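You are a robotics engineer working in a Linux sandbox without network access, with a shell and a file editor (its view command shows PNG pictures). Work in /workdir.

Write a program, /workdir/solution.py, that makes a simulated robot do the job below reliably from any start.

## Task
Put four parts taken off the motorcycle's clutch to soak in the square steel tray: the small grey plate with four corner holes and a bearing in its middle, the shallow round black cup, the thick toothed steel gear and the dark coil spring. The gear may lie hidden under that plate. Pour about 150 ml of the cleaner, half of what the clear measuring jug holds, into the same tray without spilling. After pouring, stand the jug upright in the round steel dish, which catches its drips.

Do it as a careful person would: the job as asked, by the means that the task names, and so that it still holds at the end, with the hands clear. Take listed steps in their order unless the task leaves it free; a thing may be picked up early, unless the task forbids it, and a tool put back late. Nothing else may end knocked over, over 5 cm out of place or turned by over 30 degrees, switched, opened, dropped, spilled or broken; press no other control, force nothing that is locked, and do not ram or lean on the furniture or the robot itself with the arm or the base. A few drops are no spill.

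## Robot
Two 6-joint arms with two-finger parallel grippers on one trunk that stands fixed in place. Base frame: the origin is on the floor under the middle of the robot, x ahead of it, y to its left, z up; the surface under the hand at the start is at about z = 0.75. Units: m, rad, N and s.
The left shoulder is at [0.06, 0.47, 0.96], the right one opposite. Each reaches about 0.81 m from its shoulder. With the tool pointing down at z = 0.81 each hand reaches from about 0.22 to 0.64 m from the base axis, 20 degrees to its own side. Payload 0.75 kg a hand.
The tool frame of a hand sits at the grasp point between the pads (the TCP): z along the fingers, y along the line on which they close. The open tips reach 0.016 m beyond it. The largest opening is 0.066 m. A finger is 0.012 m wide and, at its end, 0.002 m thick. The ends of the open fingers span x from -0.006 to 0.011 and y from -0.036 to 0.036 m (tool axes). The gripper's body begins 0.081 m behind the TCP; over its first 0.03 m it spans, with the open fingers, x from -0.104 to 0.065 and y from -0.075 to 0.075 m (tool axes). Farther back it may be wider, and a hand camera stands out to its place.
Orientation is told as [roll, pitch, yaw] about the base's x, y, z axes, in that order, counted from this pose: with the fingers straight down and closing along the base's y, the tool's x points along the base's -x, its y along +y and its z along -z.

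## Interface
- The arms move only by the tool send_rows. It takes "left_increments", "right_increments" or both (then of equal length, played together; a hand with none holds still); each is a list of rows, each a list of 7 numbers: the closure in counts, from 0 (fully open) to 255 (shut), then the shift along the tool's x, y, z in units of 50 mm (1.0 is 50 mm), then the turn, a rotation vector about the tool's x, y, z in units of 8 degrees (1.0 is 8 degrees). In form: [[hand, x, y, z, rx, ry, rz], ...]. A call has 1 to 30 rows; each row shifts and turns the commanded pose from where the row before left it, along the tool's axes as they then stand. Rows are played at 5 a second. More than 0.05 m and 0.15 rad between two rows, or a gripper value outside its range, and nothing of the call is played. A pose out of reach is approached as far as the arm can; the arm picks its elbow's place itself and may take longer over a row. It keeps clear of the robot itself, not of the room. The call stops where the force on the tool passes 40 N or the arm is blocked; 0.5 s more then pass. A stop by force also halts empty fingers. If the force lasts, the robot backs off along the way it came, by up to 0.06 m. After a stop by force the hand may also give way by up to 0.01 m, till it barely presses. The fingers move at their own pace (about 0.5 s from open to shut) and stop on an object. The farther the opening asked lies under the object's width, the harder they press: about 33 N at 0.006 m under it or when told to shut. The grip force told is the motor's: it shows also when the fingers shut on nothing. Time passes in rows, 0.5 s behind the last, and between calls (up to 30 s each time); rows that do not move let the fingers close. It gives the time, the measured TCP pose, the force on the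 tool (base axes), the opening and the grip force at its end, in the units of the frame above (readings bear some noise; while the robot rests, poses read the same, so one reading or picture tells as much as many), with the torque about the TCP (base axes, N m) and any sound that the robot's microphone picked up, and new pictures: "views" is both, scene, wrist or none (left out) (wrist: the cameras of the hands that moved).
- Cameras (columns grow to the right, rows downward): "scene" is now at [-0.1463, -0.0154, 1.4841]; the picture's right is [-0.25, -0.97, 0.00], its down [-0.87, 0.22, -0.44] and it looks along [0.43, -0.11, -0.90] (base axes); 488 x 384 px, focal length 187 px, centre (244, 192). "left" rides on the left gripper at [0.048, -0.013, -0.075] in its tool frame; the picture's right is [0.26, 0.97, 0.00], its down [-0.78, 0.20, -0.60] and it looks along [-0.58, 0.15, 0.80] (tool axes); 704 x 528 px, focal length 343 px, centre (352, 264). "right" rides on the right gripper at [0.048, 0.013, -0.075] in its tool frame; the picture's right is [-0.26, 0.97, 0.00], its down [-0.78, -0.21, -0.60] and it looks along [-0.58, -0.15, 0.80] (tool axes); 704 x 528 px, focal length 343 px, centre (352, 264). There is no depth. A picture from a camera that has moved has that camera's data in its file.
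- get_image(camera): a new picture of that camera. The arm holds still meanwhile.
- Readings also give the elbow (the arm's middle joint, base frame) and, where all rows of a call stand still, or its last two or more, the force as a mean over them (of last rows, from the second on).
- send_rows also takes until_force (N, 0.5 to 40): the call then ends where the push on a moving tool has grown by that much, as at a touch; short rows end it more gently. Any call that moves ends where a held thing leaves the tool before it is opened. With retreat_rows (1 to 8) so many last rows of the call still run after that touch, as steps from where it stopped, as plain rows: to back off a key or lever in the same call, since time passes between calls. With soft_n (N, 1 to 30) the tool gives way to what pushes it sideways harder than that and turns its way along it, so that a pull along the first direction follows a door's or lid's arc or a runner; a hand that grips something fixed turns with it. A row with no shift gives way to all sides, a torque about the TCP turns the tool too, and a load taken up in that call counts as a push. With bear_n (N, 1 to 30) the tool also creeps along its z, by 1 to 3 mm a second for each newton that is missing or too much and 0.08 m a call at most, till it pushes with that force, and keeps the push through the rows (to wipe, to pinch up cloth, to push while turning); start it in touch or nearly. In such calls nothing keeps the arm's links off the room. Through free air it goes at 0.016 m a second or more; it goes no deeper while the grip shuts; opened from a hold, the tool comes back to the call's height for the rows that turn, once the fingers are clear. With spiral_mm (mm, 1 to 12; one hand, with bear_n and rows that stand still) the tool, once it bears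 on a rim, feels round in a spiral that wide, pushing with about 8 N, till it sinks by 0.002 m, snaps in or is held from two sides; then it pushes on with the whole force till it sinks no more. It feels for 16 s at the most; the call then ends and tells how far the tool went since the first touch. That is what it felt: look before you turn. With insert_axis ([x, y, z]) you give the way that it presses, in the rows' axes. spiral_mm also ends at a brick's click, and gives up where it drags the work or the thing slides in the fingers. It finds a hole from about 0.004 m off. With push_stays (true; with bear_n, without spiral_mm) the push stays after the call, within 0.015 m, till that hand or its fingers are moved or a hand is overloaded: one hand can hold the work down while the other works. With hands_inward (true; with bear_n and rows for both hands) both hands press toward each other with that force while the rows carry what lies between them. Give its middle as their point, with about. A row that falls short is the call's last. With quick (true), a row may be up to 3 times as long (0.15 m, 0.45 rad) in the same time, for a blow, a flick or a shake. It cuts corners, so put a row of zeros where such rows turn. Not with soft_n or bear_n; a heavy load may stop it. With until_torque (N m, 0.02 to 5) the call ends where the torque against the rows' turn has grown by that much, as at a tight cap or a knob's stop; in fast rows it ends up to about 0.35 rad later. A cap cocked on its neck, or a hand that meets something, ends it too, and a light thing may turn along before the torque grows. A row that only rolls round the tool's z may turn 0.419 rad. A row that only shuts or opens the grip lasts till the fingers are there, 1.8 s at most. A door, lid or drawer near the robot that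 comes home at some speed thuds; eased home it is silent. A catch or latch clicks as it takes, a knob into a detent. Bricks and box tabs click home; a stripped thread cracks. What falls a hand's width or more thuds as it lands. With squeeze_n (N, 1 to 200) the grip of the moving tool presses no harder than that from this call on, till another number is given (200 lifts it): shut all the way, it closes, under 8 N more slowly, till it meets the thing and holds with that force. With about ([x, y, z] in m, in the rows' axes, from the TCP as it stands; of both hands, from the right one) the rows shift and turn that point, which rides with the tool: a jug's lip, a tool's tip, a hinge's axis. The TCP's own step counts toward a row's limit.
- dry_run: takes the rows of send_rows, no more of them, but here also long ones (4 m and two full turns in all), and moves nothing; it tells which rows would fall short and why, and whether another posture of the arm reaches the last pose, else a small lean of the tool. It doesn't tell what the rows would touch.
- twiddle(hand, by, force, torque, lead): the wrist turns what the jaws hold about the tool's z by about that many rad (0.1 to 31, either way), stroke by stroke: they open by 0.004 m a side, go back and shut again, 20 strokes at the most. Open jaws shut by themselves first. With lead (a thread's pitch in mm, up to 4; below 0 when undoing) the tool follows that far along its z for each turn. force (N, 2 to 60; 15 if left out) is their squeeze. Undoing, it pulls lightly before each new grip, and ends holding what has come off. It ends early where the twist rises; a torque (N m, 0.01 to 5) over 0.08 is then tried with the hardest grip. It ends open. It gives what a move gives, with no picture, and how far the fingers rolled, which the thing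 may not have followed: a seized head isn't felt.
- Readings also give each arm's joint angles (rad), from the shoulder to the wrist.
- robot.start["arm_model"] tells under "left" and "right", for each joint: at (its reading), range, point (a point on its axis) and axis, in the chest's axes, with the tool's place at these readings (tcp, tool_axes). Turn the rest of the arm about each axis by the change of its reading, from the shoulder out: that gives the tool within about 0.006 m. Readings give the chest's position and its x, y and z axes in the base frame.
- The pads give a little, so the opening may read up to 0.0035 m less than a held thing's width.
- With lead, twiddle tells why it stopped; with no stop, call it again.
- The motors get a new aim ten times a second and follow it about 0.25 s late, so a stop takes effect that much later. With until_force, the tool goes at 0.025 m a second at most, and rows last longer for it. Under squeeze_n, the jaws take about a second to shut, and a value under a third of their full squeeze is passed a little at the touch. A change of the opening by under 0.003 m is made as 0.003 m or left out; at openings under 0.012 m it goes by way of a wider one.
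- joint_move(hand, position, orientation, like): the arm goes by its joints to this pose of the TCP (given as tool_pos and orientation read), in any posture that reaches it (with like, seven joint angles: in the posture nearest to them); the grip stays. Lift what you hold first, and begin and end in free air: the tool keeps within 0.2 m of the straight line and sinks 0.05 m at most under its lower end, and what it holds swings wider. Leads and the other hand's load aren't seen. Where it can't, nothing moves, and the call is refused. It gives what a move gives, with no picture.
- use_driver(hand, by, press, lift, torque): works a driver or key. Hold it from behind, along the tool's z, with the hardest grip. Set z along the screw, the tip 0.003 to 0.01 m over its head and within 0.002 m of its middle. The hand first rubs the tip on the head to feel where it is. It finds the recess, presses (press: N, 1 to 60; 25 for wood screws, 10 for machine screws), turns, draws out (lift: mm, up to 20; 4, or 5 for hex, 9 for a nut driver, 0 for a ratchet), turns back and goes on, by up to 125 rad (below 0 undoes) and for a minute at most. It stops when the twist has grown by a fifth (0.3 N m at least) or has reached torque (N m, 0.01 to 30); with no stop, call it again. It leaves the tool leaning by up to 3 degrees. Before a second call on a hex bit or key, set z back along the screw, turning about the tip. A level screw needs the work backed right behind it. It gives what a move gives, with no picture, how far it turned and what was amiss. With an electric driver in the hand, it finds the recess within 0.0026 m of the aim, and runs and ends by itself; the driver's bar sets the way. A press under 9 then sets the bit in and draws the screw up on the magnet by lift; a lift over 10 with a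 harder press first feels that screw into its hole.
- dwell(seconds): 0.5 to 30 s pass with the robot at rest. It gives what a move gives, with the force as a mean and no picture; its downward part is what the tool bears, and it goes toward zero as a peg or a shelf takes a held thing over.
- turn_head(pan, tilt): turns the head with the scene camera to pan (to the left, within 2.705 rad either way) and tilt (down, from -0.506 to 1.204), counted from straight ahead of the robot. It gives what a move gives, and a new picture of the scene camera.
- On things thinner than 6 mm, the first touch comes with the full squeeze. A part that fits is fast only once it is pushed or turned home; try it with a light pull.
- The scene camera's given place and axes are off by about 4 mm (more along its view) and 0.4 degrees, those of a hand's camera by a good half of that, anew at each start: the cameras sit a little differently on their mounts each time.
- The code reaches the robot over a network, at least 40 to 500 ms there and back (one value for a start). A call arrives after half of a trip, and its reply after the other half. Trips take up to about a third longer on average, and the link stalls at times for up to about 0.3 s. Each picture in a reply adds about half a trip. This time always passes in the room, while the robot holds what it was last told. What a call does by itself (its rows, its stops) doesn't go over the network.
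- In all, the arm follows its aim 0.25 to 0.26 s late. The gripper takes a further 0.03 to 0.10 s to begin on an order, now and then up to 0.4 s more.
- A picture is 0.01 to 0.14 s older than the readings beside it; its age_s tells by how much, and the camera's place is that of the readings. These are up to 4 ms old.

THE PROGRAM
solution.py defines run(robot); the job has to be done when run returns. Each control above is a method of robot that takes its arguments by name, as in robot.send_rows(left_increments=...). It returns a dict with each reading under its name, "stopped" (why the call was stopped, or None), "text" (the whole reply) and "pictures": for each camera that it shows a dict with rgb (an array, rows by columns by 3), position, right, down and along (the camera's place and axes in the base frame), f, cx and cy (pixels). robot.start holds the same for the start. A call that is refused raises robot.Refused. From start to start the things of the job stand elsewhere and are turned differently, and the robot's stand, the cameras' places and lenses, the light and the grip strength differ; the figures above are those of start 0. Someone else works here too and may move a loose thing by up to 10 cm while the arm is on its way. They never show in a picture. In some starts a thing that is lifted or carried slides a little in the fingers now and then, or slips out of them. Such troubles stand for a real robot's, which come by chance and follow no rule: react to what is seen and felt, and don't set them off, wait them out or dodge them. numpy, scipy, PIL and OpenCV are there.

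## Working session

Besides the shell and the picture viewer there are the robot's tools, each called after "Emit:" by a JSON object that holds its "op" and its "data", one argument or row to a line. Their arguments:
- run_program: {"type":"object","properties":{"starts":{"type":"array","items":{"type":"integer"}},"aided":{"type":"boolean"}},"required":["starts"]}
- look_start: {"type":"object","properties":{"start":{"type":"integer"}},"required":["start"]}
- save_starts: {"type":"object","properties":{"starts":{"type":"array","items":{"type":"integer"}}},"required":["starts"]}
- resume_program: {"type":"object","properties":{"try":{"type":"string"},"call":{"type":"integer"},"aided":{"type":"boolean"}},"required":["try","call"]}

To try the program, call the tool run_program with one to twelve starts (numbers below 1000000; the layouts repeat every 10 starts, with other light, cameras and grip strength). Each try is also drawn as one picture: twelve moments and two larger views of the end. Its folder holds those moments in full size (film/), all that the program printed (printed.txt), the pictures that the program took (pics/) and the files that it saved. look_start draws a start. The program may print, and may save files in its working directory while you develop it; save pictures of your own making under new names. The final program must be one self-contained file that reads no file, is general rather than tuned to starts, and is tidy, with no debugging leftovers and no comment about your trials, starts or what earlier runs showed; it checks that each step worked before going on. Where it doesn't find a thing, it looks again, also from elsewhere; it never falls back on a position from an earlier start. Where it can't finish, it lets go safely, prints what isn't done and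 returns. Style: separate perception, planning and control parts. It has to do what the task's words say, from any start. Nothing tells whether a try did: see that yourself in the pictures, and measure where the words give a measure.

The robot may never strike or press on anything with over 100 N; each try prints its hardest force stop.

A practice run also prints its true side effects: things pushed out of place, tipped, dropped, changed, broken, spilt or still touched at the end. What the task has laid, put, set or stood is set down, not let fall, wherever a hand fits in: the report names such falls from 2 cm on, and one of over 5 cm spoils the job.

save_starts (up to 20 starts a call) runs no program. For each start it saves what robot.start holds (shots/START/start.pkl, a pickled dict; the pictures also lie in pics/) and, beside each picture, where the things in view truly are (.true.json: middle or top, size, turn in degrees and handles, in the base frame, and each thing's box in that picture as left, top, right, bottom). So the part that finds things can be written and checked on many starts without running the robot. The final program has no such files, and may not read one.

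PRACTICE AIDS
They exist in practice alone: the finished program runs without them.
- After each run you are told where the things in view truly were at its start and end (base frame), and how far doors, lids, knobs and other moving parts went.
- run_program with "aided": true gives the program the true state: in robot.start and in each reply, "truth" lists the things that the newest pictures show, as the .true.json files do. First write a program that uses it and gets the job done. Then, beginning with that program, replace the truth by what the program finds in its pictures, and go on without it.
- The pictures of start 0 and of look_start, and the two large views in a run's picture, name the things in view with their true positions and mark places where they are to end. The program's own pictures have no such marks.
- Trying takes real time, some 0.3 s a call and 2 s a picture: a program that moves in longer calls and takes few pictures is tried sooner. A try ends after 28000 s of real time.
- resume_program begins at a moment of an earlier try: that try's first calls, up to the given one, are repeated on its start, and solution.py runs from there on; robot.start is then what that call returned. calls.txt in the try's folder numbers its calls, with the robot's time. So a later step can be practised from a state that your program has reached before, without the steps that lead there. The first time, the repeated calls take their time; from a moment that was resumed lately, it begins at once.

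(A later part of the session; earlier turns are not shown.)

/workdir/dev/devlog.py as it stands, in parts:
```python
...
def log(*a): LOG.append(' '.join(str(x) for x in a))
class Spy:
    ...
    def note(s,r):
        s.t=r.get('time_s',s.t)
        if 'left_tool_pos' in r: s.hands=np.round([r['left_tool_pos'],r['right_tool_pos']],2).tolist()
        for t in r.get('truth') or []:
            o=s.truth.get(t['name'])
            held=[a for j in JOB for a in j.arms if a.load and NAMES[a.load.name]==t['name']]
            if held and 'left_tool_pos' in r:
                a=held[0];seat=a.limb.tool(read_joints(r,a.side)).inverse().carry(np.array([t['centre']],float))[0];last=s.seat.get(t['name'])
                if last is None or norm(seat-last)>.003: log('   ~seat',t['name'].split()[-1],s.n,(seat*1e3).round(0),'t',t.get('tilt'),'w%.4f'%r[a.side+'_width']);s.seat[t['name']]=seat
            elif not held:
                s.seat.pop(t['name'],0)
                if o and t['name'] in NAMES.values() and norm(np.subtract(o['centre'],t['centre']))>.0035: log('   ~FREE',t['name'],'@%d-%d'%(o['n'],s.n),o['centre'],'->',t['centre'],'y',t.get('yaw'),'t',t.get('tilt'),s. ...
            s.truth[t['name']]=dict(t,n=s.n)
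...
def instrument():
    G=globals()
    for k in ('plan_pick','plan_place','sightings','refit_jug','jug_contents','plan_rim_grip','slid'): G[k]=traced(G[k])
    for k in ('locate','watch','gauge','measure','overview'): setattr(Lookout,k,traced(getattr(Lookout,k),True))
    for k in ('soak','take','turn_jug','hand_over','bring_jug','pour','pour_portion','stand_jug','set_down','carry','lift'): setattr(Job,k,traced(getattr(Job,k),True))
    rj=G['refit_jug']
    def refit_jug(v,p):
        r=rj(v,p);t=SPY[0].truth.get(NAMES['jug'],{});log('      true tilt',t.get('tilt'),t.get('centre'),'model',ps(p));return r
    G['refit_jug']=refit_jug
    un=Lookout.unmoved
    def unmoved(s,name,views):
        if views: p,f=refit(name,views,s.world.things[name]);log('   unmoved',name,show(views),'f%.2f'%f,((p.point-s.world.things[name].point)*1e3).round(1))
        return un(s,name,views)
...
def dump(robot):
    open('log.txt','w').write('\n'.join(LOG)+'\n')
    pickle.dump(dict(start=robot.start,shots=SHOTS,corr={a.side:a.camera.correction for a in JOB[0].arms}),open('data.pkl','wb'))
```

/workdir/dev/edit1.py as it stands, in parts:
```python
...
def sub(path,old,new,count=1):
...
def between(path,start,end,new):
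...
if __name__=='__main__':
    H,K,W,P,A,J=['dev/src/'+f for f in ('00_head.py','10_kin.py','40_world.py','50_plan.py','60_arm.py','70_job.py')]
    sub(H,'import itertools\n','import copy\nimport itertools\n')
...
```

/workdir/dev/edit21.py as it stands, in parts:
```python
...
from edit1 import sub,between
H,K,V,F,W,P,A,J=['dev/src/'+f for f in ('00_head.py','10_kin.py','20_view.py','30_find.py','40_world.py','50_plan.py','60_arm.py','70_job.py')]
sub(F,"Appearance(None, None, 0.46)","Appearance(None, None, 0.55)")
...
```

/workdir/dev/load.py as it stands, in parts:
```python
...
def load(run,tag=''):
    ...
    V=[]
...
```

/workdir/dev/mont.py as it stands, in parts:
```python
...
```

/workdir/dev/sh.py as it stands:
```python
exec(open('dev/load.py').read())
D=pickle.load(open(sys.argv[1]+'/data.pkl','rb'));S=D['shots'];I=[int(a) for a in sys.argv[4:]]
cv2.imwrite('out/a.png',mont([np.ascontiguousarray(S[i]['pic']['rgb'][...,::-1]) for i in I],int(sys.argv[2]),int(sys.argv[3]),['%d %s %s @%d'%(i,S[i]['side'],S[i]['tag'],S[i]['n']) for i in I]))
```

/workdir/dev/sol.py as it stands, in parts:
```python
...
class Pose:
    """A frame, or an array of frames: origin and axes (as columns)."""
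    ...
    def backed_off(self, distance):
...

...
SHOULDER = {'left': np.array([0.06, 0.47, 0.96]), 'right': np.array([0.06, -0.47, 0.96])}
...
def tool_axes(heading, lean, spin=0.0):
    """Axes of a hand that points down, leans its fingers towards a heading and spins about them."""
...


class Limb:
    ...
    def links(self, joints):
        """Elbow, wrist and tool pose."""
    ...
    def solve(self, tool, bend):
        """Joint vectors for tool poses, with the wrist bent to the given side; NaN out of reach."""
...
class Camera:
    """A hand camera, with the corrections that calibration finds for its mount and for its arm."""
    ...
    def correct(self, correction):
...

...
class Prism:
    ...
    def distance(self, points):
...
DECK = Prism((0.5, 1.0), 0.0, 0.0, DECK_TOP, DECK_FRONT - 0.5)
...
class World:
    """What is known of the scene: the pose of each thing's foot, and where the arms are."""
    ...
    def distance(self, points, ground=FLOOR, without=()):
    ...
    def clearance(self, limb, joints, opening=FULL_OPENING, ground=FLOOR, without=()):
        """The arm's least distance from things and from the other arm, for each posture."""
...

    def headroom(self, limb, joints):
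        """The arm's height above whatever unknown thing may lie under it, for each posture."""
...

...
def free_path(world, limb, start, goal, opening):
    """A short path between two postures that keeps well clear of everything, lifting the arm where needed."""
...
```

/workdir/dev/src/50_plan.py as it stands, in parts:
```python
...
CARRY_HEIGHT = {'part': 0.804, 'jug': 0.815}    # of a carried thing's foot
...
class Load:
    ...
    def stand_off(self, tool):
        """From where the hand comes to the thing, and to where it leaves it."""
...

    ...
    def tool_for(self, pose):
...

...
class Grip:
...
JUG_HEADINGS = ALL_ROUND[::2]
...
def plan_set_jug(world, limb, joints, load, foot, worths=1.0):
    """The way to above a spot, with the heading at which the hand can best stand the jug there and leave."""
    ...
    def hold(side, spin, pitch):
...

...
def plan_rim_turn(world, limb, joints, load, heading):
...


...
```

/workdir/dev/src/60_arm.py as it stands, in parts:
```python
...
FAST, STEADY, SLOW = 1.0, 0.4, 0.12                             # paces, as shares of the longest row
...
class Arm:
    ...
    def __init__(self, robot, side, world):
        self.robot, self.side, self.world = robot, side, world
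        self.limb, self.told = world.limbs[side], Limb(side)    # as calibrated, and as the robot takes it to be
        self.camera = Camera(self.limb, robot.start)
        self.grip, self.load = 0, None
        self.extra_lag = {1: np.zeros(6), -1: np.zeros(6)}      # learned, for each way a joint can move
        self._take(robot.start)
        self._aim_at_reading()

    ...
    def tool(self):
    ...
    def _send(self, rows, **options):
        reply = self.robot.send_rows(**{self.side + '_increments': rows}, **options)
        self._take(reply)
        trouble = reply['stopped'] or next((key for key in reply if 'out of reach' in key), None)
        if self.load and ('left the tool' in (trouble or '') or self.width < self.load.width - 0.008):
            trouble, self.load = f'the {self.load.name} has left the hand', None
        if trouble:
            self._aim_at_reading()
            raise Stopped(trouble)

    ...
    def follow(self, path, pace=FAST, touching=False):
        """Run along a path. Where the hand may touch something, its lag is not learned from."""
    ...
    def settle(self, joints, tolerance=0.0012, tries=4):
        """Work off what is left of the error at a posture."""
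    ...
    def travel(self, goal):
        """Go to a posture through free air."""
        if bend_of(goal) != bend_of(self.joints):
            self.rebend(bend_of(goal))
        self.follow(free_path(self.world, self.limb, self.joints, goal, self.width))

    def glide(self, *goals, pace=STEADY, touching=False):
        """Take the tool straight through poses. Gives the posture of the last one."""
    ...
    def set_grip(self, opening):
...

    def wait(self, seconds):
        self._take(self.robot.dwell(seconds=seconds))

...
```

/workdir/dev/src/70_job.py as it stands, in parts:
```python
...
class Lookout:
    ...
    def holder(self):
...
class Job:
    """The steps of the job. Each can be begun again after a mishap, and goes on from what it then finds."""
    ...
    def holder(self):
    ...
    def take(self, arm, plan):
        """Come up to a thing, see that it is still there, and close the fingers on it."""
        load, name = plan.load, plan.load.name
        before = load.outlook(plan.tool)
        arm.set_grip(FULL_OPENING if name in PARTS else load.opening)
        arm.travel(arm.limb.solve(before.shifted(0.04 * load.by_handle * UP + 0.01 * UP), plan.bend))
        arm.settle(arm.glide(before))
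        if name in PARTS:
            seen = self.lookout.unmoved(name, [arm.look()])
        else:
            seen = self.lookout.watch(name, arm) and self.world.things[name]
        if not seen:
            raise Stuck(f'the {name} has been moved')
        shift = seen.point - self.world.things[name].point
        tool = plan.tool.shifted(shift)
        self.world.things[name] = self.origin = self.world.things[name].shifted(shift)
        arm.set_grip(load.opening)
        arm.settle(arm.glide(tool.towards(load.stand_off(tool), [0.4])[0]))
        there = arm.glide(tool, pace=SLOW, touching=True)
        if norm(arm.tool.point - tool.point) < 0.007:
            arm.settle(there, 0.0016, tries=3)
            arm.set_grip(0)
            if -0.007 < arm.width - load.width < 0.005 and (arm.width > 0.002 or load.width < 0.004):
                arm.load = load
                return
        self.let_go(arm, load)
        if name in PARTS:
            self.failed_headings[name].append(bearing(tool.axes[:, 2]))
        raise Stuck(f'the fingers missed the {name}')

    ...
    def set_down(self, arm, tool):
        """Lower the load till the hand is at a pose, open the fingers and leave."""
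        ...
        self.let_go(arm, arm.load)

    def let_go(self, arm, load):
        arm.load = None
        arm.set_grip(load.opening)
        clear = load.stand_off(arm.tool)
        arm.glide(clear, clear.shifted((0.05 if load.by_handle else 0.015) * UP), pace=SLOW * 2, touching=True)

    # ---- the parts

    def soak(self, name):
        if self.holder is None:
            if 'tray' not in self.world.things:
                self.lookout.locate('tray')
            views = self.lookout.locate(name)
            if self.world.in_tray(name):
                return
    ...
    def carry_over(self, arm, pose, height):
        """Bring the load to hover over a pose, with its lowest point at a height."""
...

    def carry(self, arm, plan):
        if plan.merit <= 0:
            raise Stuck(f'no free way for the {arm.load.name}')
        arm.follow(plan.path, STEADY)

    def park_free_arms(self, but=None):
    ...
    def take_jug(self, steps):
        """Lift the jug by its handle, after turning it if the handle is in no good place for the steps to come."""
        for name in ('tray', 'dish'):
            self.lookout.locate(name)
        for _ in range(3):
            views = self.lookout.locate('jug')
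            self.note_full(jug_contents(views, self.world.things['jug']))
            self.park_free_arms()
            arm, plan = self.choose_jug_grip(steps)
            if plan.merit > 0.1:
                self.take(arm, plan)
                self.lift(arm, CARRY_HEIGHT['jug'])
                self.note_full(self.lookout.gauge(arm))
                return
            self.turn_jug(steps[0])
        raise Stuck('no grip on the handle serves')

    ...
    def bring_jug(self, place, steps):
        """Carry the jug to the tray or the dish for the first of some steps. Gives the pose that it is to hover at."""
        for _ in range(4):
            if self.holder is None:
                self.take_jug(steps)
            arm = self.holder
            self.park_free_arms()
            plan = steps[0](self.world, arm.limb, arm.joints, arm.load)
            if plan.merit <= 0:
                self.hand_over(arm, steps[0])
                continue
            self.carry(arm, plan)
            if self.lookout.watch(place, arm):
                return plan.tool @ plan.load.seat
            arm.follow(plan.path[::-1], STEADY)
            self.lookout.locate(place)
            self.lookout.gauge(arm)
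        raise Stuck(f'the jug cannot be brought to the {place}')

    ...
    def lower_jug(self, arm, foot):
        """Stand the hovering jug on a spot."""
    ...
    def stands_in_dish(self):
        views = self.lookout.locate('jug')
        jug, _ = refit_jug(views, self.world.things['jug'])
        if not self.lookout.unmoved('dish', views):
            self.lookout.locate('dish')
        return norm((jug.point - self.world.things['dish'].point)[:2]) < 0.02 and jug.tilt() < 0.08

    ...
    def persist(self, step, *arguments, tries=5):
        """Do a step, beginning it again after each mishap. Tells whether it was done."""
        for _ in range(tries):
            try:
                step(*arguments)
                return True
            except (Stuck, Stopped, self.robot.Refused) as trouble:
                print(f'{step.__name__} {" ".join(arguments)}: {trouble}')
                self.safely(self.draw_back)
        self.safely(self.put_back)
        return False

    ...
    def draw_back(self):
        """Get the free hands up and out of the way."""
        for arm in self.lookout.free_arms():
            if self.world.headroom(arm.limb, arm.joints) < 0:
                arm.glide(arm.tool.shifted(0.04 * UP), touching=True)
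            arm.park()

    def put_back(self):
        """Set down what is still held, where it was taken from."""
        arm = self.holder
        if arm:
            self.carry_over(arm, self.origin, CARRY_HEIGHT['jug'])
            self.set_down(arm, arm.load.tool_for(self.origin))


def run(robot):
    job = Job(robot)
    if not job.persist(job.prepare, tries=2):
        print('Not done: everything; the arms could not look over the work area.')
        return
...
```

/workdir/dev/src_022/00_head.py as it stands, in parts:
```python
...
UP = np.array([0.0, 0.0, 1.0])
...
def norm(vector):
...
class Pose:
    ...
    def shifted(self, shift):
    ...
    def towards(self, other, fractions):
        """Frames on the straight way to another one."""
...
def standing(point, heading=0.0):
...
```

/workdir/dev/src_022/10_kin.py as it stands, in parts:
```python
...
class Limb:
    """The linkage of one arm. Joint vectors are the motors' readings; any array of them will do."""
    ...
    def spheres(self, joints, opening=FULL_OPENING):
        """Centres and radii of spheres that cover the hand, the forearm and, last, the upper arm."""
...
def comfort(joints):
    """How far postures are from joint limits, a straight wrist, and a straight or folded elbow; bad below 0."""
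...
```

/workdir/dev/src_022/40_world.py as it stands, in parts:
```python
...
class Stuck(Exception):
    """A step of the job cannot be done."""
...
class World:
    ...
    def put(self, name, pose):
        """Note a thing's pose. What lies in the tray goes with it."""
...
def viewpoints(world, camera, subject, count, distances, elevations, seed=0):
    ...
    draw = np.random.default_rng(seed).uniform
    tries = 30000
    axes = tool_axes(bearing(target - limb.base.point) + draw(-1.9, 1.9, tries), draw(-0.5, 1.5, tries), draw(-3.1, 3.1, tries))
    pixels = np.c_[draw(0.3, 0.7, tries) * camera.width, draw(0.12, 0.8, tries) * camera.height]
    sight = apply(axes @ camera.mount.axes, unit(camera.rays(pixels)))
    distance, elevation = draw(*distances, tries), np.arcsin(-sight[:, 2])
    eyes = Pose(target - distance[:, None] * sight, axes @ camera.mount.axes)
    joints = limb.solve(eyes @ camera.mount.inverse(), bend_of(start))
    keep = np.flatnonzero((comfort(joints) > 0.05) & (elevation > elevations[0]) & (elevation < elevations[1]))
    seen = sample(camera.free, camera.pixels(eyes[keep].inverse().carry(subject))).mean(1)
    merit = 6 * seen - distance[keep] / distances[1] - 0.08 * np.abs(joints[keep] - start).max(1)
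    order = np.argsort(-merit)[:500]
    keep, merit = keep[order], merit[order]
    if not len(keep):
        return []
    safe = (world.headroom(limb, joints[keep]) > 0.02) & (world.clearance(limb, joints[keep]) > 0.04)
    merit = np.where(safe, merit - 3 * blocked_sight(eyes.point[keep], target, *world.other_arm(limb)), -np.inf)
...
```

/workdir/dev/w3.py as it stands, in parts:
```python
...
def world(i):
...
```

```bash
cd /workdir; cp -r dev/src dev/src_028; cat > dev/edit22.py <<'EOF'
import sys;sys.path.insert(0,'dev')
from edit1 import sub,between
H,K,V,F,W,P,A,J=['dev/src/'+f for f in ('00_head.py','10_kin.py','20_view.py','30_find.py','40_world.py','50_plan.py','60_arm.py','70_job.py')]
sub(A,"""      # learned, for each way a joint can move
""","""      # learned, for each way a joint can move
        self.unladen_lag = self.extra_lag
""")
sub(A,"""            trouble, self.load = f'the {self.load.name} has left the hand', None
""","""            trouble = f'the {self.load.name} has left the hand'
            self.hold(None)
""")
sub(A,'''    def wait(self, seconds):''','''    def hold(self, load):
        """Note what is in the hand from now on. The lag learned under a load is dropped with it."""
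        if self.load is None:
            self.unladen_lag = self.extra_lag
        self.load, self.extra_lag = load, dict(self.unladen_lag)

    def wait(self, seconds):''')
sub(A,'''        """Go to a posture through free air."""
''','''        """Go to a posture through free air."""
        if np.isnan(goal).any():
            raise Stuck(f'the {self.side} arm cannot reach there')
''')
sub(J,"""                arm.load = load
                return
""","""                return arm.hold(load)
""")
between(J,"    def let_go(","    # ---- the parts",'''    def let_go(self, arm, load):
        here = arm.tool
        clear = load.stand_off(here)
        arm.hold(None)
        arm.set_grip(load.opening)
        arm.glide(here, clear, clear.shifted((0.05 if load.by_handle else 0.015) * UP), pace=SLOW * 2, touching=True)

''')
sub(J,'''    def carry(self, arm, plan):
        if plan.merit <= 0:
            raise Stuck(f'no free way for the {arm.load.name}')
        arm.follow(plan.path, STEADY)
''','''    def carry(self, arm, plan, pace=STEADY, touching=False):
        if plan.merit <= 0:
            raise Stuck(f'no free way for the {arm.load.name}')
        arm.follow(plan.path, pace, touching)
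''')
sub(J,'''                self.take(arm, plan)
                arm.follow(plan_rim_turn(self.world, arm.limb, arm.joints, arm.load, JUG_HEADINGS[best]).path, 2 * SLOW, touching=True)
                arm.glide(arm.load.tool_for(standing(jug.point, JUG_HEADINGS[best])), pace=SLOW, touching=True)
                return self.let_go(arm, arm.load)
        raise Stuck('the jug cannot be turned')
''','''                return self.turn_by_rim(arm, plan, JUG_HEADINGS[best])
        raise Stuck('the jug cannot be turned')

    def turn_by_rim(self, arm, plan, heading):
        self.take(arm, plan)
        try:
            self.carry(arm, plan_rim_turn(self.world, arm.limb, arm.joints, arm.load, heading), 2 * SLOW, touching=True)
            arm.glide(arm.load.tool_for(standing(self.origin.point, heading)), pace=SLOW, touching=True)
        finally:
            self.let_go(arm, plan.load)
''')
sub(J,'''        for _ in range(4):
            if self.holder is None:
                self.take_jug(steps)
''','''        if self.holder and not self.holder.load.by_handle:
            self.put_back()
        for _ in range(4):
            if self.holder is None:
                self.take_jug(steps)
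''')
sub(J,"        if not self.lookout.unmoved('dish', views):","        if 'dish' not in self.world.things or not self.lookout.unmoved('dish', views):")
sub(J,'''        """Get the free hands up and out of the way."""
''','''        """Get the hands up, and the free ones out of the way."""
        if self.holder and self.holder.load.by_handle:
            self.lift(self.holder, CARRY_HEIGHT['jug'])
''')
EOF
python3 dev/edit22.py; cat > dev/x11.py <<'EOF'
# dev: falsify beliefs to exercise the recovery paths
_run=run
def run(robot):
    robot=Spy(robot);SPY.append(robot);instrument()
    once=set();mode=int(abs(robot.start['left_tool_pos'][0])*1e4)%2
    def first(k):
        if k in once: return False
        once.add(k);log('   FAKE',k);print('FAKE',k);return True
    def shift(job,name,d):
        job.world.put(name,job.world.things[name].shifted(np.array([*d,0.])))
    cp=Job.choose_pick
    def choose_pick(s,name,views):
        if name=='spring' and first('spring'): shift(s,name,(-.05,.03))
        if name=='cup' and first('cup'): shift(s,name,(-.06,-.05))
        return cp(s,name,views)
    Job.choose_pick=choose_pick
    pp=Job.place_part
    def place_part(s,arm):
        if arm.load.name=='gear' and first('tray/gear'): shift(s,'tray',(.05,.05))
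        return pp(s,arm)
    Job.place_part=place_part
    tk=Job.take
    def take(s,arm,plan):
        if plan.load.by_handle and first('jug'):
            d=-.06*plan.tool.axes[:2,2];shift(s,'jug',d);plan=replace(plan,tool=plan.tool.shifted(np.array([*d,0.])))
        return tk(s,arm,plan)
    Job.take=take
    po=Job.pour_portion
    def pour_portion(s,*a):
        if s.pouring_begun and first('tray/pour'): shift(s,'tray',(.0,.05))
        return po(s,*a)
    Job.pour_portion=pour_portion
    sj=Job.stand_jug
    def stand_jug(s):
        if first('dish'): shift(s,'dish',(-.03,-.06))
        if s.holder and first('put_back'): s.put_back()
        return sj(s)
    stand_jug.__name__='stand_jug'
    Job.stand_jug=stand_jug
    bj=Job.bring_jug
    lf=Job.lift
    def lift(s,arm,h):
        lf(s,arm,h)
        if 'put_back' in once and first('dish2'): shift(s,'dish',(-.03,-.06))
    Job.lift=lift
    try: _run(robot)
    except Exception: print(traceback.format_exc()[-700:])
    finally: dump(robot)
EOF
dev/build.sh dev/devlog.py dev/x11.py; python3 -c "import ast;ast.parse(open('/workdir/solution.py').read())"
```

```text
(no output)
```

Emit:
{"op": "run_program", "data": {
  "starts": [60,63,64,65],
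  "aided": true
}}

```text
start 60: the program ran to its end; ended at 1604 s after 716 calls; force stops 0; side effects: none; picture: runs/029_start60/film.png
truly, at the start (base frame, m): clutch lifter plate middle [0.632, 0.066, 0.774], turned -112.0 degrees; steel soaking tray middle [0.343, 0.172, 0.77], turned -124.0 degrees; oil spinner cup middle [0.585, 0.044, 0.76], turned -90.0 degrees; primary drive gear middle [0.639, 0.079, 0.76], turned -90.0 degrees; used clutch spring middle [0.572, 0.2, 0.759], turned -90.0 degrees; measuring jug middle [0.389, -0.1, 0.822], turned -90.0 degrees; steel bolt dish middle [0.562, -0.216, 0.766], turned -173.0 degrees; wire brush middle [0.265, -0.27, 0.77], turned 88.0 degrees; blue plastic scraper middle [0.374, -0.244, 0.761], turned 85.0 degrees
truly, at the end (base frame, m): clutch lifter plate middle [0.349, 0.12, 0.76], turned -164.0 degrees; steel soaking tray middle [0.343, 0.172, 0.77], turned -124.0 degrees; oil spinner cup middle [0.39, 0.179, 0.761], turned -60.0 degrees; primary drive gear middle [0.297, 0.163, 0.761], turned 132.0 degrees; measuring jug middle [0.556, -0.223, 0.826], turned -131.0 degrees; steel bolt dish middle [0.562, -0.216, 0.766], turned -173.0 degrees; blue plastic scraper middle [0.374, -0.244, 0.761], turned 85.0 degrees; wire brush middle [0.265, -0.27, 0.77], turned 88.0 degrees; oily grey rag middle [0.29, -0.55, 0.758], its own corners [[0.351, -0.473, 0.751], [0.386, -0.562, 0.751], [0.261, -0.656, 0.751], [0.201, -0.539, 0.749]], 72% lying open; low round stool middle [0.565, 0.553, 0.833], turned -90.0 degrees; new friction plate middle [0.515, -0.498, 0.76], turned -57.0 degrees; new friction plate middle [0.515, -0.497, 0.757], turned -68.0 degrees; new friction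 plate middle [0.515, -0.496, 0.754], turned -79.0 degrees; new friction plate middle [0.515, -0.495, 0.751], turned -90.0 degrees
soak plate: the fingers missed the plate
FAKE cup
soak cup: the cup has been moved
FAKE tray/gear
FAKE spring
soak spring: the spring has been moved
FAKE jug
pour : right hand out of reach, approached as far as the arm can
FAKE tray/pour
pour : the tray has been moved
FAKE dish
FAKE put_back
FAKE dish2
Done.

start 63: the program ran to its end; ended at 1456 s after 664 calls; force stops 0; side effects: none; picture: runs/029_start63/film.png
truly, at the start (base frame, m): clutch lifter plate middle [0.632, 0.066, 0.774], turned -112.0 degrees; steel soaking tray middle [0.34, 0.181, 0.77], turned -103.0 degrees; oil spinner cup middle [0.585, 0.044, 0.76], turned -90.0 degrees; primary drive gear middle [0.639, 0.079, 0.76], turned -90.0 degrees; used clutch spring middle [0.572, 0.2, 0.759], turned -90.0 degrees; measuring jug middle [0.389, -0.1, 0.822], turned -90.0 degrees; steel bolt dish middle [0.54, -0.17, 0.766], turned -90.0 degrees; wire brush middle [0.265, -0.27, 0.77], turned 88.0 degrees; blue plastic scraper middle [0.374, -0.244, 0.761], turned 85.0 degrees; socket extension bar middle [0.644, 0.253, 0.763], turned -90.0 degrees; small nut middle [0.604, 0.393, 0.752], turned -80.0 degrees
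truly, at the end (base frame, m): clutch lifter plate middle [0.382, 0.21, 0.76], turned -49.0 degrees; steel soaking tray middle [0.34, 0.181, 0.77], turned -103.0 degrees; oil spinner cup middle [0.358, 0.134, 0.761], turned -161.0 degrees; primary drive gear middle [0.296, 0.173, 0.761], turned 133.0 degrees; measuring jug middle [0.527, -0.155, 0.826], turned 148.0 degrees; steel bolt dish middle [0.54, -0.17, 0.766], turned -90.0 degrees; blue plastic scraper middle [0.374, -0.244, 0.761], turned 85.0 degrees; wire brush middle [0.265, -0.27, 0.77], turned 88.0 degrees; oily grey rag middle [0.29, -0.55, 0.758], its own corners [[0.351, -0.473, 0.751], [0.386, -0.562, 0.751], [0.261, -0.656, 0.751], [0.201, -0.539, 0.749]], 72% lying open; low round stool middle [0.565, 0.553, 0.833], turned -90.0 degrees; new friction plate middle [0.515, -0.498, 0.76], turned -57.0 degrees; new friction plate middle [0.515, -0.497, 0.757], turned -68.0 degrees; new friction plate middle [0.515, -0.496, 0.754], turned -79.0 degrees; new friction plate middle [0.515, -0.495, 0.751], turned -90.0 degrees
FAKE cup
soak cup: the cup has been moved
FAKE tray/gear
FAKE spring
soak spring: the spring has been moved
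FAKE jug
pour : right hand out of reach, approached as far as the arm can
FAKE tray/pour
pour : the tray has been moved
FAKE dish
FAKE put_back
FAKE dish2
Done.

start 64: the program ran to its end; ended at 1316 s after 613 calls; force stops 1, the hardest at 40 N; side effects: none; picture: runs/029_start64/film.png
truly, at the start (base frame, m): clutch lifter plate middle [0.582, 0.016, 0.774], turned -112.0 degrees; steel soaking tray middle [0.305, 0.057, 0.77], turned -170.0 degrees; oil spinner cup middle [0.535, -0.006, 0.76], turned -90.0 degrees; primary drive gear middle [0.589, 0.029, 0.76], turned -90.0 degrees; used clutch spring middle [0.522, 0.15, 0.759], turned -90.0 degrees; measuring jug middle [0.339, -0.15, 0.822], turned -90.0 degrees; steel bolt dish middle [0.49, -0.22, 0.766], turned -90.0 degrees; wire brush middle [0.215, -0.32, 0.77], turned 88.0 degrees; socket extension bar middle [0.594, 0.202, 0.763], turned -90.0 degrees; black side panel middle [0.603, 0.001, 0.762], turned -90.0 degrees; steel socket middle [0.631, 0.072, 0.764], turned -163.0 degrees; blue plastic scraper middle [0.324, -0.294, 0.761], turned 85.0 degrees; clutch flange bolt middle [0.617, -0.016, 0.757], turned 75.0 degrees; clutch flange bolt middle [0.636, 0.021, 0.758], turned 56.0 degrees; clutch flange bolt middle [0.636, 0.007, 0.757], turned 61.0 degrees; clutch flange bolt middle [0.633, -0.005, 0.757], turned 64.0 degrees
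truly, at the end (base frame, m): clutch lifter plate middle [0.341, 0.095, 0.76], turned -32.0 degrees; steel soaking tray middle [0.305, 0.057, 0.77], turned -170.0 degrees; oil spinner cup middle [0.273, 0.03, 0.761], turned 134.0 degrees; primary drive gear middle [0.353, 0.027, 0.761], turned -81.0 degrees; measuring jug middle [0.485, -0.227, 0.826], turned -102.0 degrees; steel bolt dish middle [0.49, -0.22, 0.766], turned -90.0 degrees; blue plastic scraper middle [0.324, -0.294, 0.761], turned 85.0 degrees; low round stool middle [0.516, 0.503, 0.833], turned -90.0 degrees; wire brush middle [0.215, -0.32, 0.77], turned 88.0 degrees; new friction plate middle [0.465, -0.548, 0.76], turned -57.0 degrees; new friction plate middle [0.465, -0.547, 0.757], turned -68.0 degrees; new friction plate middle [0.465, -0.546, 0.754], turned -79.0 degrees; new friction plate middle [0.465, -0.545, 0.751], turned -90.0 degrees; oily grey rag middle [0.24, -0.6, 0.758], its own corners [[0.301, -0.523, 0.751], [0.335, -0.612, 0.751], [0.211, -0.706, 0.751], [0.151, -0.589, 0.749]], 72% lying open
FAKE cup
soak cup: the cup has been moved
soak gear: stopped in row 7 (left hand): the force on the tool passed its limit at 40 N (the readings are from after the stop); the commanded pose is now the measured one
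FAKE tray/gear
FAKE spring
soak spring: the spring has been moved
FAKE jug
pour : the jug has been moved
FAKE tray/pour
FAKE dish
FAKE put_back
stand_jug : right hand out of reach, approached as far as the arm can
FAKE dish2
Done.

start 65: the program ran to its end; ended at 1696 s after 773 calls; force stops 0; side effects: none; picture: runs/029_start65/film.png
truly, at the start (base frame, m): clutch lifter plate middle [0.582, 0.066, 0.774], turned -112.0 degrees; steel soaking tray middle [0.321, 0.247, 0.77], turned 104.0 degrees; oil spinner cup middle [0.535, 0.044, 0.76], turned -90.0 degrees; used clutch spring middle [0.522, 0.2, 0.759], turned -90.0 degrees; measuring jug middle [0.281, 0.029, 0.822], turned 144.0 degrees; steel bolt dish middle [0.486, -0.257, 0.766], turned 138.0 degrees; wire brush middle [0.215, -0.27, 0.77], turned 88.0 degrees; blue plastic scraper middle [0.324, -0.244, 0.761], turned 85.0 degrees; black side panel middle [0.603, 0.051, 0.762], turned -90.0 degrees; clutch flange bolt middle [0.617, 0.034, 0.757], turned 75.0 degrees; socket extension bar middle [0.594, 0.253, 0.763], turned -90.0 degrees; clutch flange bolt middle [0.633, 0.045, 0.757], turned 64.0 degrees; small nut middle [0.554, 0.393, 0.752], turned -80.0 degrees; clutch flange bolt middle [0.636, 0.057, 0.757], turned 61.0 degrees; clutch flange bolt middle [0.636, 0.071, 0.758], turned 56.0 degrees; steel socket middle [0.631, 0.122, 0.764], turned -163.0 degrees
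truly, at the end (base frame, m): clutch lifter plate middle [0.349, 0.283, 0.76], turned -62.0 degrees; steel soaking tray middle [0.321, 0.247, 0.77], turned 104.0 degrees; oil spinner cup middle [0.291, 0.221, 0.761], turned 140.0 degrees; primary drive gear middle [0.357, 0.205, 0.761], turned -133.0 degrees; measuring jug middle [0.48, -0.236, 0.826], turned 121.0 degrees; steel bolt dish middle [0.486, -0.257, 0.766], turned 138.0 degrees; blue plastic scraper middle [0.324, -0.244, 0.761], turned 85.0 degrees; low round stool middle [0.515, 0.553, 0.833], turned -90.0 degrees; wire brush middle [0.215, -0.27, 0.77], turned 88.0 degrees; new friction plate middle [0.465, -0.498, 0.76], turned -57.0 degrees; new friction plate middle [0.465, -0.497, 0.757], turned -68.0 degrees; new friction plate middle [0.465, -0.496, 0.754], turned -79.0 degrees; new friction plate middle [0.465, -0.495, 0.751], turned -90.0 degrees; oily grey rag middle [0.24, -0.55, 0.758], its own corners [[0.301, -0.473, 0.751], [0.336, -0.562, 0.751], [0.211, -0.656, 0.751], [0.151, -0.539, 0.749]], 72% lying open
FAKE cup
soak cup: the cup has been moved
FAKE tray/gear
FAKE spring
soak spring: the spring has been moved
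FAKE jug
pour : the jug has been moved
FAKE tray/pour
pour : the tray has been moved
FAKE dish
FAKE put_back
FAKE dish2
Done.
```

```bash
cd /workdir; dev/lg 029_start60 'soak plate' 'take|glide|shut|FREE|seat|sightings plate|unmoved' 14; echo; dev/lg 029_start64 'soak gear' '.' 20; grep -B3 -A3 -n "STOP" runs/029_start64/log.txt | head -0; echo; sed -n '/FAKE jug/,$p' runs/029_start60/log.txt | head -8 | cut -c1-150;  sed -n '/FAKE put_back/,$p' runs/029_start64/log.txt | head -30 | grep -vE "sightings|contents" | cut -c1-150
```

```text
   42 sightings plate V14+3 1.000 = [0.6303 0.0648 0.7679] y23 t0.0 f0.44  
> 42 119s take left Plan(0.09 [0.629 0.066 0.793] h-27 l0.70)
   unmoved plate V17+1 f0.37 [0.2 0.1 0. ]
   glide 52 left err [ 2.8 -2.5  7.3] [-0.4 -0.9 -0.5] w0.0511
   glide 53 left err [ 0.7 -0.3  2.8] [ 0.  -0.1 -0. ] w0.0511
   61 sightings plate V18+3 1.000 = [0.6303 0.0648 0.7677] y23 t0.0 f0.45  
> 61 158s take left Plan(0.03 [0.629 0.066 0.793] h-47 l0.70)
   unmoved plate V21+1 f0.38 [0.2 0.  0. ]
   glide 71 left err [-1.6  1.6 -0.4] [0.4 0.4 0.1] w0.0511
   shut 75 left e [ 0.7 -0.7  0.7] w0.0299 F 33.3
   ~seat plate 76 [12.  2. 15.] t 0 w0.0299
   glide 76 left err [-0.4  0.5 -0.6] [ 0.3 -0.1 -0.1] w0.0299
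   unmoved tray V22+1 f0.57 [0.2 0.4 0. ]
   unmoved tray V22+1 f0.57 [0.2 0.4 0. ]

> 143 336s soak gear
> 143 336s locate gear
   149 sightings gear V37+3 1.000 = [0.5941 0.0312 0.7509] y0 t0.0 f0.41; [0.5919 0.0341 0.7583] y0 t0.0 f0.33  
   149 plan_pick gear = Plan(0.56 [0.592 0.032 0.773] h-30 l0.74)  
   149 plan_place  = Plan(0.47 [0.357 0.03  0.776] h-31 l0.74)  
> 149 347s take left Plan(0.56 [0.592 0.032 0.773] h-30 l0.74)
   STOP 150 stopped in row 7 (left hand): the force on the tool passed its limit at 40 N (the readings are from after the stop); the commanded pose is
> 151 357s soak gear
> 151 357s locate gear
   157 sightings gear V40+3 1.000 = [0.5933 0.0313 0.7531] y0 t0.0 f0.51; [0.5902 0.0366 0.7607] y0 t0.0 f0.33  
   157 plan_pick gear = Plan(0.58 [0.592 0.033 0.775] h-40 l0.70)  
   157 plan_place  = Plan(0.45 [0.357 0.03  0.776] h-31 l0.70)  
> 157 367s take left Plan(0.58 [0.592 0.033 0.775] h-40 l0.70)
   unmoved gear V43+1 f0.43 [-0.3 -0.1  0. ]
   glide 169 left err [ 0.5 -2.2  3. ] [-0.3 -0.2  0. ] w0.0659
   shut 171 left e [-0.8 -0.  -1.2] w0.0562 F 33.0
   FAKE tray/gear
> 171 390s lift left 0.804
   ~seat gear 172 [ 8. -4. 10.] t 1 w0.0562
   glide 172 left err [-1.2  0.7 -7.8] [0.2 0.6 0. ] w0.0562

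   FAKE jug
> 302 652s take right Plan(0.55 [ 0.332 -0.161  0.881] h3 l1.44)
> 306 667s pour 
> 306 667s bring_jug tray
> 306 667s locate tray
   312 sightings tray V86+3 1.000 = [0.3417 0.1722 0.7497] y55 t0.0 f0.54  
> 312 676s locate dish
   320 sightings dish V89+3 1.000 = [ 0.5594 -0.2179  0.7502] y0 t0.0 f0.58  
   FAKE put_back
> 437 941s carry right Plan(1.00 )
> 438 945s set_down right [ 0.3418 -0.2052  0.8846] y-89 t90.0
   glide 439 right err [-0.2 -0.9 -1.6] [-0.3  0.2 -0.1] w0.0078
   glide 440 right err [-1.   1.2  0.5] [-0.2 -0.   0.1] w0.0078
> 444 963s stand_jug 
> 444 963s locate jug
   455 refit_jug V128+5 [ 0.3422 -0.133   0.7503] y86 t0.0 = [ 0.3429 -0.1312  0.7504] y87 t0.9 f0.33  
      true tilt 0 [0.337, -0.148, 0.822] model [ 0.3422 -0.133   0.7503] y86 t0.0
   unmoved dish V128+5 f0.02 [6.9 9.  3.7]
> 455 979s locate dish
> 468 1008s bring_jug dish
> 468 1008s locate tray
> 481 1033s locate dish
> 488 1048s locate jug
> 499 1068s take right Plan(0.57 [ 0.34  -0.203  0.882] h-2 l1.31)
> 506 1081s watch jug right
   unmoved jug V153+1 f0.32 [-3.1  1.5  0. ]
   unmoved jug V153+1 f0.32 [-3.1  1.5  0. ]
   glide 511 right err [ 0.6  1.2 -1. ] [-0.   0.3  0.2] w0.0308
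   shut 513 right e [ 0.7 -0.4  1.8] w0.0097 F 33.2
> 513 1096s lift right 0.815
```

```bash
cd /workdir; sed -n '/lift right 0.815/,$p' runs/029_start64/log.txt | sed -n '/^> 513/,$p' | head -22 | grep -vE "sightings|contents" | cut -c1-150; sed -n 148,152p runs/029_start64/calls.txt; ls runs/029_start64/film | tr '\n' ' '; python3 dev/sh.py runs/029_start64 3 430 37 38 39; cat > dev/w16.py <<'EOF'
exec(open('dev/load.py').read())
D=pickle.load(open('runs/029_start64/data.pkl','rb'));S=D['shots']
w=World()
for h in SHOULDER: Camera(w.limbs[h],D['start']).correct(D['corr'][h])
s=S[39];w.things={k:Pose(*v) for k,v in s['things'].items()}
for h in SHOULDER: w.limbs[h].posture=s['postures'][h]
l=w.limbs['left']
for i in (37,38,39): q=S[i]['postures']['left'];print(q,l.tool(q).point,l.links(q)[1])
tool=Pose(np.array([.592,.032,.773]),tool_axes(np.radians(-30),.74));goal=l.solve(tool.backed_off(.035).shifted(.03*UP),1)
p=free_path(w,l,l.posture,goal,.066);print(goal)
for q in p[::max(1,len(p)//10)]: print(q.round(2),l.tool(q).point.round(3),w.clearance(l,q).round(3),w.headroom(l,q).round(3))
EOF
python3 dev/w16.py
```

```text
> 513 1096s lift right 0.815
   ~seat jug 514 [-52.  65.  -2.] t 15 w0.0073
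   glide 514 right err [-1.2  2.2 -3.5] [-0.6  0.8  0.4] w0.0073
   FAKE dish2
> 515 1100s gauge right
   523 refit_jug V154+3 [ 0.3083 -0.1315  0.8205] y87 t15.4 = [ 0.3091 -0.1376  0.8156] y87 t15.4 f0.28  
      true tilt 15 [0.323, -0.151, 0.886] model [ 0.3083 -0.1315  0.8205] y87 t15.4
> 524 1114s carry right Plan(0.98 [ 0.427 -0.344  0.948] h-29 l1.57)
> 525 1118s watch dish right
   unmoved dish V157+1 f-0.02 [-0.3  8.   0. ]
   unmoved dish V157+2 f0.01 [-5.3 12.1  0.8]
   unmoved dish V157+2 f0.01 [-5.3 12.1  0.8]
> 532 1134s locate dish
> 546 1161s overview -0.100
> 573 1224s gauge right
   581 refit_jug V175+3 [ 0.3123 -0.1401  0.8174] y86 t15.1 = [ 0.3131 -0.1401  0.8181] y84 t14.7 f0.31  
      true tilt 15 [0.326, -0.154, 0.888] model [ 0.3123 -0.1401  0.8174] y86 t15.1
> 582 1240s carry right Plan(1.00 [ 0.484 -0.286  0.948] h-7 l1.56)
148 346.6 s send_rows
149 346.8 s get_image
150 350.6 s send_rows
151 357.1 s send_rows
152 361.1 s send_rows
00_0s.png 01_42s.png 02_115s.png 03_169s.png 04_240s.png 05_342s.png 06_423s.png 07_589s.png 08_810s.png 09_1008s.png 10_1182s.png 11_1316s.png [ 0.6893  0.8354  1.0137 -0.1342  0.9137 -1.7773] [0.5552 0.0821 0.854 ] [0.4752 0.1174 1.0338]
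[ 0.8176  0.9108  0.803  -0.3727  1.1337 -2.4917] [0.5372 0.047  0.8782] [0.4398 0.0517 1.0529]
[ 0.7135  1.0811  0.4729 -0.4216  0.9638 -2.4725] [0.6366 0.0489 0.9119] [0.4978 0.0798 1.0525]
[ 0.7228  0.8755  1.1395 -0.3135  0.4702  0.4037]
[ 0.71  1.08  0.47 -0.42  0.96 -2.47] [0.637 0.049 0.912] 0.085 0.102
[ 0.71  1.07  0.52 -0.41  0.93 -2.27] [0.634 0.047 0.906] 0.085 0.09
[ 0.72  1.05  0.58 -0.4   0.88 -2.  ] [0.63  0.044 0.898] 0.085 0.076
[ 0.72  1.03  0.64 -0.39  0.84 -1.74] [0.626 0.042 0.89 ] 0.085 0.063
[ 0.72  1.01  0.71 -0.38  0.79 -1.47] [0.621 0.041 0.882] 0.08 0.052
[ 0.72  0.99  0.77 -0.37  0.75 -1.2 ] [0.615 0.039 0.874] 0.071 0.043
[ 0.72  0.97  0.83 -0.36  0.7  -0.93] [0.609 0.039 0.866] 0.063 0.034
[ 0.72  0.95  0.89 -0.35  0.65 -0.67] [0.603 0.039 0.858] 0.055 0.027
[ 0.72  0.93  0.95 -0.34  0.61 -0.4 ] [0.596 0.039 0.85 ] 0.05 0.021
[ 0.72  0.91  1.02 -0.33  0.56 -0.13] [0.588 0.04  0.843] 0.046 0.018
[ 0.72  0.89  1.08 -0.32  0.52  0.14] [0.58  0.042 0.836] 0.045 0.016
[ 0.72  0.88  1.14 -0.31  0.47  0.4 ] [0.572 0.044 0.829] 0.046 0.016
```

View /workdir/out/a.png

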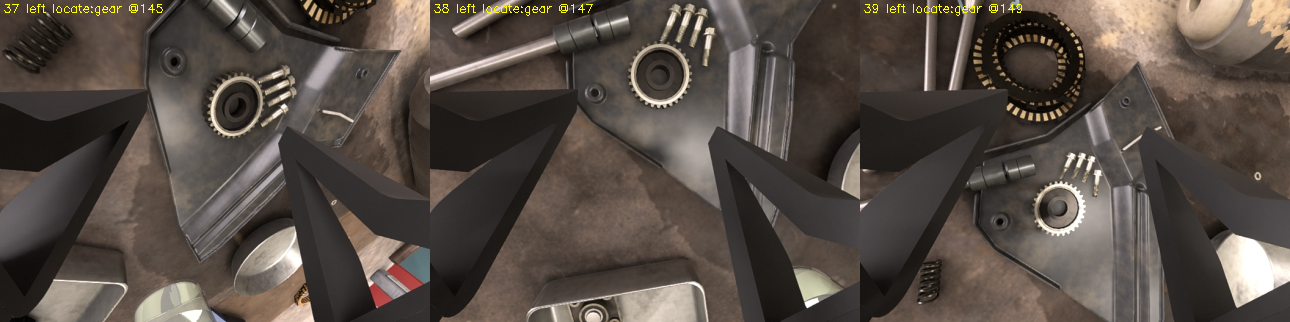

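```bash
cd /workdir; sed -n '/^> 582/,$p' runs/029_start64/log.txt | head -16 | grep -vE "sightings|contents" | cut -c1-150; sed -n '/^> 573/,/^> 582/p' runs/029_start64/log.txt | wc -l; grep -n "^> .*stand_jug" runs/029_start64/log.txt;  sed -n '/FAKE jug/,$p' runs/029_start63/log.txt | head -4 | cut -c1-150; sed -n 300,307p runs/029_start60/calls.txt
```

```text
> 582 1240s carry right Plan(1.00 [ 0.484 -0.286  0.948] h-7 l1.56)
> 583 1244s watch dish right
   unmoved dish V178+1 f0.32 [-1.1  0.9  0. ]
   unmoved dish V178+1 f0.32 [-1.1  0.9  0. ]
> 587 1257s gauge right
   594 refit_jug V179+3 [ 0.4942 -0.2147  0.8149] y80 t0.4 = [ 0.4958 -0.2166  0.8144] y83 t0.8 f0.39  
      true tilt 1 [0.488, -0.23, 0.886] model [ 0.4942 -0.2147  0.8149] y80 t0.4
   glide 596 right err [ 1.1 -1.3 -0.2] [ 0.1 -0.  -0.1] w0.0073
> 596 1274s set_down right [ 0.4818 -0.2831  0.8851] y-97 t90.3
   glide 597 right err [0.4 1.2 0.9] [ 0.  -0.3 -0.3] w0.0073
   glide 598 right err [-1.2  1.4  3. ] [ 0.1 -0.5  0.3] w0.0073
   glide 600 right err [ 0.1  2.1 -3.6] [0.5 1.  0.3] w0.0302
> 600 1282s locate jug
   612 refit_jug V182+5 [ 0.4922 -0.2122  0.7543] y81 t0.0 = [ 0.4909 -0.2125  0.7542] y80 t0.4 f0.36  
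4
242:> 444 963s stand_jug 
   FAKE jug
> 273 603s take right Plan(0.42 [ 0.328 -0.154  0.882] h1 l1.44)
> 277 617s pour 
> 277 617s bring_jug tray
300 647.4 s send_rows
301 647.6 s get_image
302 652.3 s send_rows
303 654.6 s send_rows
304 659.8 s send_rows
305 661.5 s send_rows
306 666.6 s send_rows
307 669.8 s send_rows
```

```bash
cd /workdir; cat > dev/w17.py <<'EOF'
exec(open('dev/load.py').read())
l=Limb('right')
for tag,p,h,lean in [('F60',(.332,-.161,.881),3,1.44),('F63',(.328,-.154,.882),1,1.44),('F64',(.3418,-.2052,.8846),1,1.57),('ok64',(.34,-.203,.882),-2,1.31),('ok',(.389,-.174,.882),0,1.44)]:
  for spin in (1,-1):
    t=Pose(np.array(p),tool_axes(np.radians(h),lean,spin*np.pi/2)).backed_off(.055)
    for b in (1,-1):
        q=l.solve(t,b)
        if comfort(q)>-.05:
            c,r=l.spheres(q,.03);d=DECK.distance(c)-r;k=np.argmin(d);print(tag,spin,b,q.round(2),'comf %.2f deck %.3f'%(comfort(q),d[k]),k,len(d),c[k].round(3),r[k],'wrist',l.links(q)[1].round(3))
EOF
python3 dev/w17.py; sed -n '/def hand_spheres/,$p' dev/src/10_kin.py; grep -hE "take (right|left) .* l1\.[3-5]" runs/027_*/log.txt runs/028_*/log.txt | sed 's/.*take//' | sort | cut -c1-60
```

```text
F60 1 1 [ 1.5   0.49  2.3  -1.64  1.41 -1.92] comf 0.40 deck -0.010 132 169 [ 0.176 -0.185  0.841] 0.016 wrist [ 0.08  -0.174  0.914]
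F60 1 -1 [ 1.5   0.49  2.3   1.5  -1.41  1.22] comf 0.35 deck -0.010 132 169 [ 0.176 -0.185  0.841] 0.016 wrist [ 0.08  -0.174  0.914]
F60 -1 1 [ 1.5   0.49  2.3  -1.64  1.41  1.22] comf 0.40 deck -0.010 138 169 [ 0.174 -0.153  0.841] 0.016 wrist [ 0.08  -0.174  0.914]
F60 -1 -1 [ 1.5   0.49  2.3   1.5  -1.41 -1.92] comf 0.35 deck -0.010 138 169 [ 0.174 -0.153  0.841] 0.016 wrist [ 0.08  -0.174  0.914]
F63 1 1 [ 1.52  0.51  2.24 -1.58  1.42 -1.96] comf 0.46 deck -0.009 132 169 [ 0.171 -0.173  0.842] 0.016 wrist [ 0.075 -0.158  0.915]
F63 1 -1 [ 1.52  0.51  2.24  1.56 -1.42  1.18] comf 0.34 deck -0.009 132 169 [ 0.171 -0.173  0.842] 0.016 wrist [ 0.075 -0.158  0.915]
F63 -1 1 [ 1.52  0.51  2.24 -1.58  1.42  1.18] comf 0.46 deck -0.009 138 169 [ 0.17  -0.141  0.842] 0.016 wrist [ 0.075 -0.158  0.915]
F63 -1 -1 [ 1.52  0.51  2.24  1.56 -1.42 -1.96] comf 0.34 deck -0.009 138 169 [ 0.17  -0.141  0.842] 0.016 wrist [ 0.075 -0.158  0.915]
F64 1 1 [ 1.47  0.57  2.41 -1.69  1.55 -1.74] comf 0.29 deck -0.006 139 169 [ 0.19  -0.192  0.825] 0.016 wrist [ 0.087 -0.21   0.885]
F64 1 -1 [ 1.47  0.57  2.41  1.45 -1.55  1.4 ] comf 0.21 deck -0.006 139 169 [ 0.19  -0.192  0.825] 0.016 wrist [ 0.087 -0.21   0.885]
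F64 -1 1 [ 1.47  0.57  2.41 -1.69  1.55  1.4 ] comf 0.29 deck -0.006 138 169 [ 0.19  -0.192  0.825] 0.016 wrist [ 0.087 -0.21   0.885]
F64 -1 -1 [ 1.47  0.57  2.41  1.45 -1.55 -1.74] comf 0.21 deck -0.006 138 169 [ 0.19  -0.192  0.825] 0.016 wrist [ 0.087 -0.21   0.885]
ok64 1 1 [ 1.45  0.34  2.38 -1.54  1.3  -2.  ] comf 0.32 deck 0.012 132 169 [ 0.178 -0.213  0.863] 0.016 wrist [ 0.094 -0.194  0.948]
ok64 1 -1 [ 1.45  0.34  2.38  1.6  -1.3   1.14] comf 0.32 deck 0.012 132 169 [ 0.178 -0.213  0.863] 0.016 wrist [ 0.094 -0.194  0.948]
ok64 -1 1 [ 1.45  0.34  2.38 -1.54  1.3   1.14] comf 0.32 deck 0.012 138 169 [ 0.179 -0.181  0.863] 0.016 wrist [ 0.094 -0.194  0.948]
ok64 -1 -1 [ 1.45  0.34  2.38  1.6  -1.3  -2.  ] comf 0.32 deck 0.012 138 169 [ 0.179 -0.181  0.863] 0.016 wrist [ 0.094 -0.194  0.948]
ok 1 1 [ 1.32  0.5   2.27 -1.76  1.36 -1.94] comf 0.43 deck 0.033 152 169 [ 0.201 -0.174  0.907] 0.042 wrist [ 0.136 -0.174  0.915]
ok 1 -1 [ 1.32  0.5   2.27  1.38 -1.36  1.2 ] comf 0.40 deck 0.033 152 169 [ 0.201 -0.174  0.907] 0.042 wrist [ 0.136 -0.174  0.915]
ok -1 1 [ 1.32  0.5   2.27 -1.76  1.36  1.2 ] comf 0.43 deck 0.033 152 169 [ 0.201 -0.174  0.907] 0.042 wrist [ 0.136 -0.174  0.915]
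ok -1 -1 [ 1.32  0.5   2.27  1.38 -1.36 -1.94] comf 0.40 deck 0.033 152 169 [ 0.201 -0.174  0.907] 0.042 wrist [ 0.136 -0.174  0.915]
def hand_spheres(opening):
    """Rows of x, y, z and radius that cover the hand, in the tool frame."""
    fingers = np.pad(finger_points(opening).reshape(-1, 3), ((0, 0), (0, 1)))
    rail = [(x, y, -0.096, 0.016) for x in (-0.016, 0.016) for y in np.linspace(-0.06, 0.06, 7)]
    lens = [(0.05, y, z, 0.013) for y in (-0.013, 0.013) for z in (-0.078, -0.096)]
    housing = [(x, 0, -0.108, 0.03) for x in (-0.055, -0.085)]
    motor = [(0, 0, z, 0.042) for z in (-0.135, -0.165, -0.2)]
    return np.concatenate([fingers, rail, lens, housing, motor])


 left Plan(0.76 [0.235 0.064 0.883] h-126 l1.44)
 left Plan(0.78 [ 0.225 -0.019  0.883] h-107 l1.44)
 right Plan(0.24 [ 0.39  -0.154  0.882] h1 l1.57)
 right Plan(0.26 [ 0.391 -0.101  0.882] h1 l1.57)
 right Plan(0.28 [ 0.346 -0.164  0.883] h0 l1.31)
 right Plan(0.30 [ 0.347 -0.165  0.883] h1 l1.31)
 right Plan(0.46 [ 0.386 -0.153  0.882] h1 l1.44)
 right Plan(0.53 [ 0.338 -0.159  0.882] h-0 l1.31)
 right Plan(0.57 [ 0.386 -0.159  0.882] h-1 l1.44)
 right Plan(0.59 [ 0.339 -0.159  0.883] h1 l1.31)
 right Plan(0.59 [ 0.339 -0.159  0.883] h2 l1.31)
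 right Plan(0.61 [ 0.343 -0.206  0.882] h1 l1.31)
 right Plan(0.63 [0.222 0.019 0.882] h90 l1.31)
 right Plan(0.79 [ 0.221 -0.082  0.883] h119 l1.44)
 right Plan(0.80 [ 0.398 -0.153  0.882] h1 l1.44)
 right Plan(0.81 [ 0.395 -0.153  0.881] h-1 l1.44)
```

```bash
cd /workdir; cat > dev/edit23.py <<'EOF'
import sys;sys.path.insert(0,'dev')
from edit1 import sub,between
H,K,V,F,W,P,A,J=['dev/src/'+f for f in ('00_head.py','10_kin.py','20_view.py','30_find.py','40_world.py','50_plan.py','60_arm.py','70_job.py')]
sub(W,"(comfort(joints) > 0.05) & (elevation","(comfort(joints) > 0.15) & (elevation")
sub(J,"""        arm.settle(arm.glide(tool.towards(load.stand_off(tool), [0.4])[0]))
        there = arm.glide(tool, pace=SLOW, touching=True)
        if norm(arm.tool.point - tool.point) < 0.007:
""","""        approach = tool.towards(load.stand_off(tool), [0.9, 0.5])
        arm.glide(approach[0], approach[1], pace=SLOW)
        there = arm.glide(tool, pace=SLOW, touching=True)
        if norm(arm.tool.point - tool.point) < 0.008:
""")
between(J,"    def put_back(self):","def run(robot)",'''    def put_back(self):
        """Set down what is still held, where it was taken from."""
        arm = self.holder
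        if arm and arm.load.by_handle:
            self.carry(arm, plan_set_jug(self.world, arm.limb, arm.joints, arm.load, self.origin.point))
            self.lower_jug(arm, self.origin.point)
        elif arm:
            self.carry_over(arm, self.origin, CARRY_HEIGHT['jug'])
            self.set_down(arm, arm.load.tool_for(self.origin))


''')
EOF
python3 dev/edit23.py; dev/build.sh dev/devlog.py dev/x2.py; python3 -c "import ast;ast.parse(open('/workdir/solution.py').read())"
```

```text
(no output)
```

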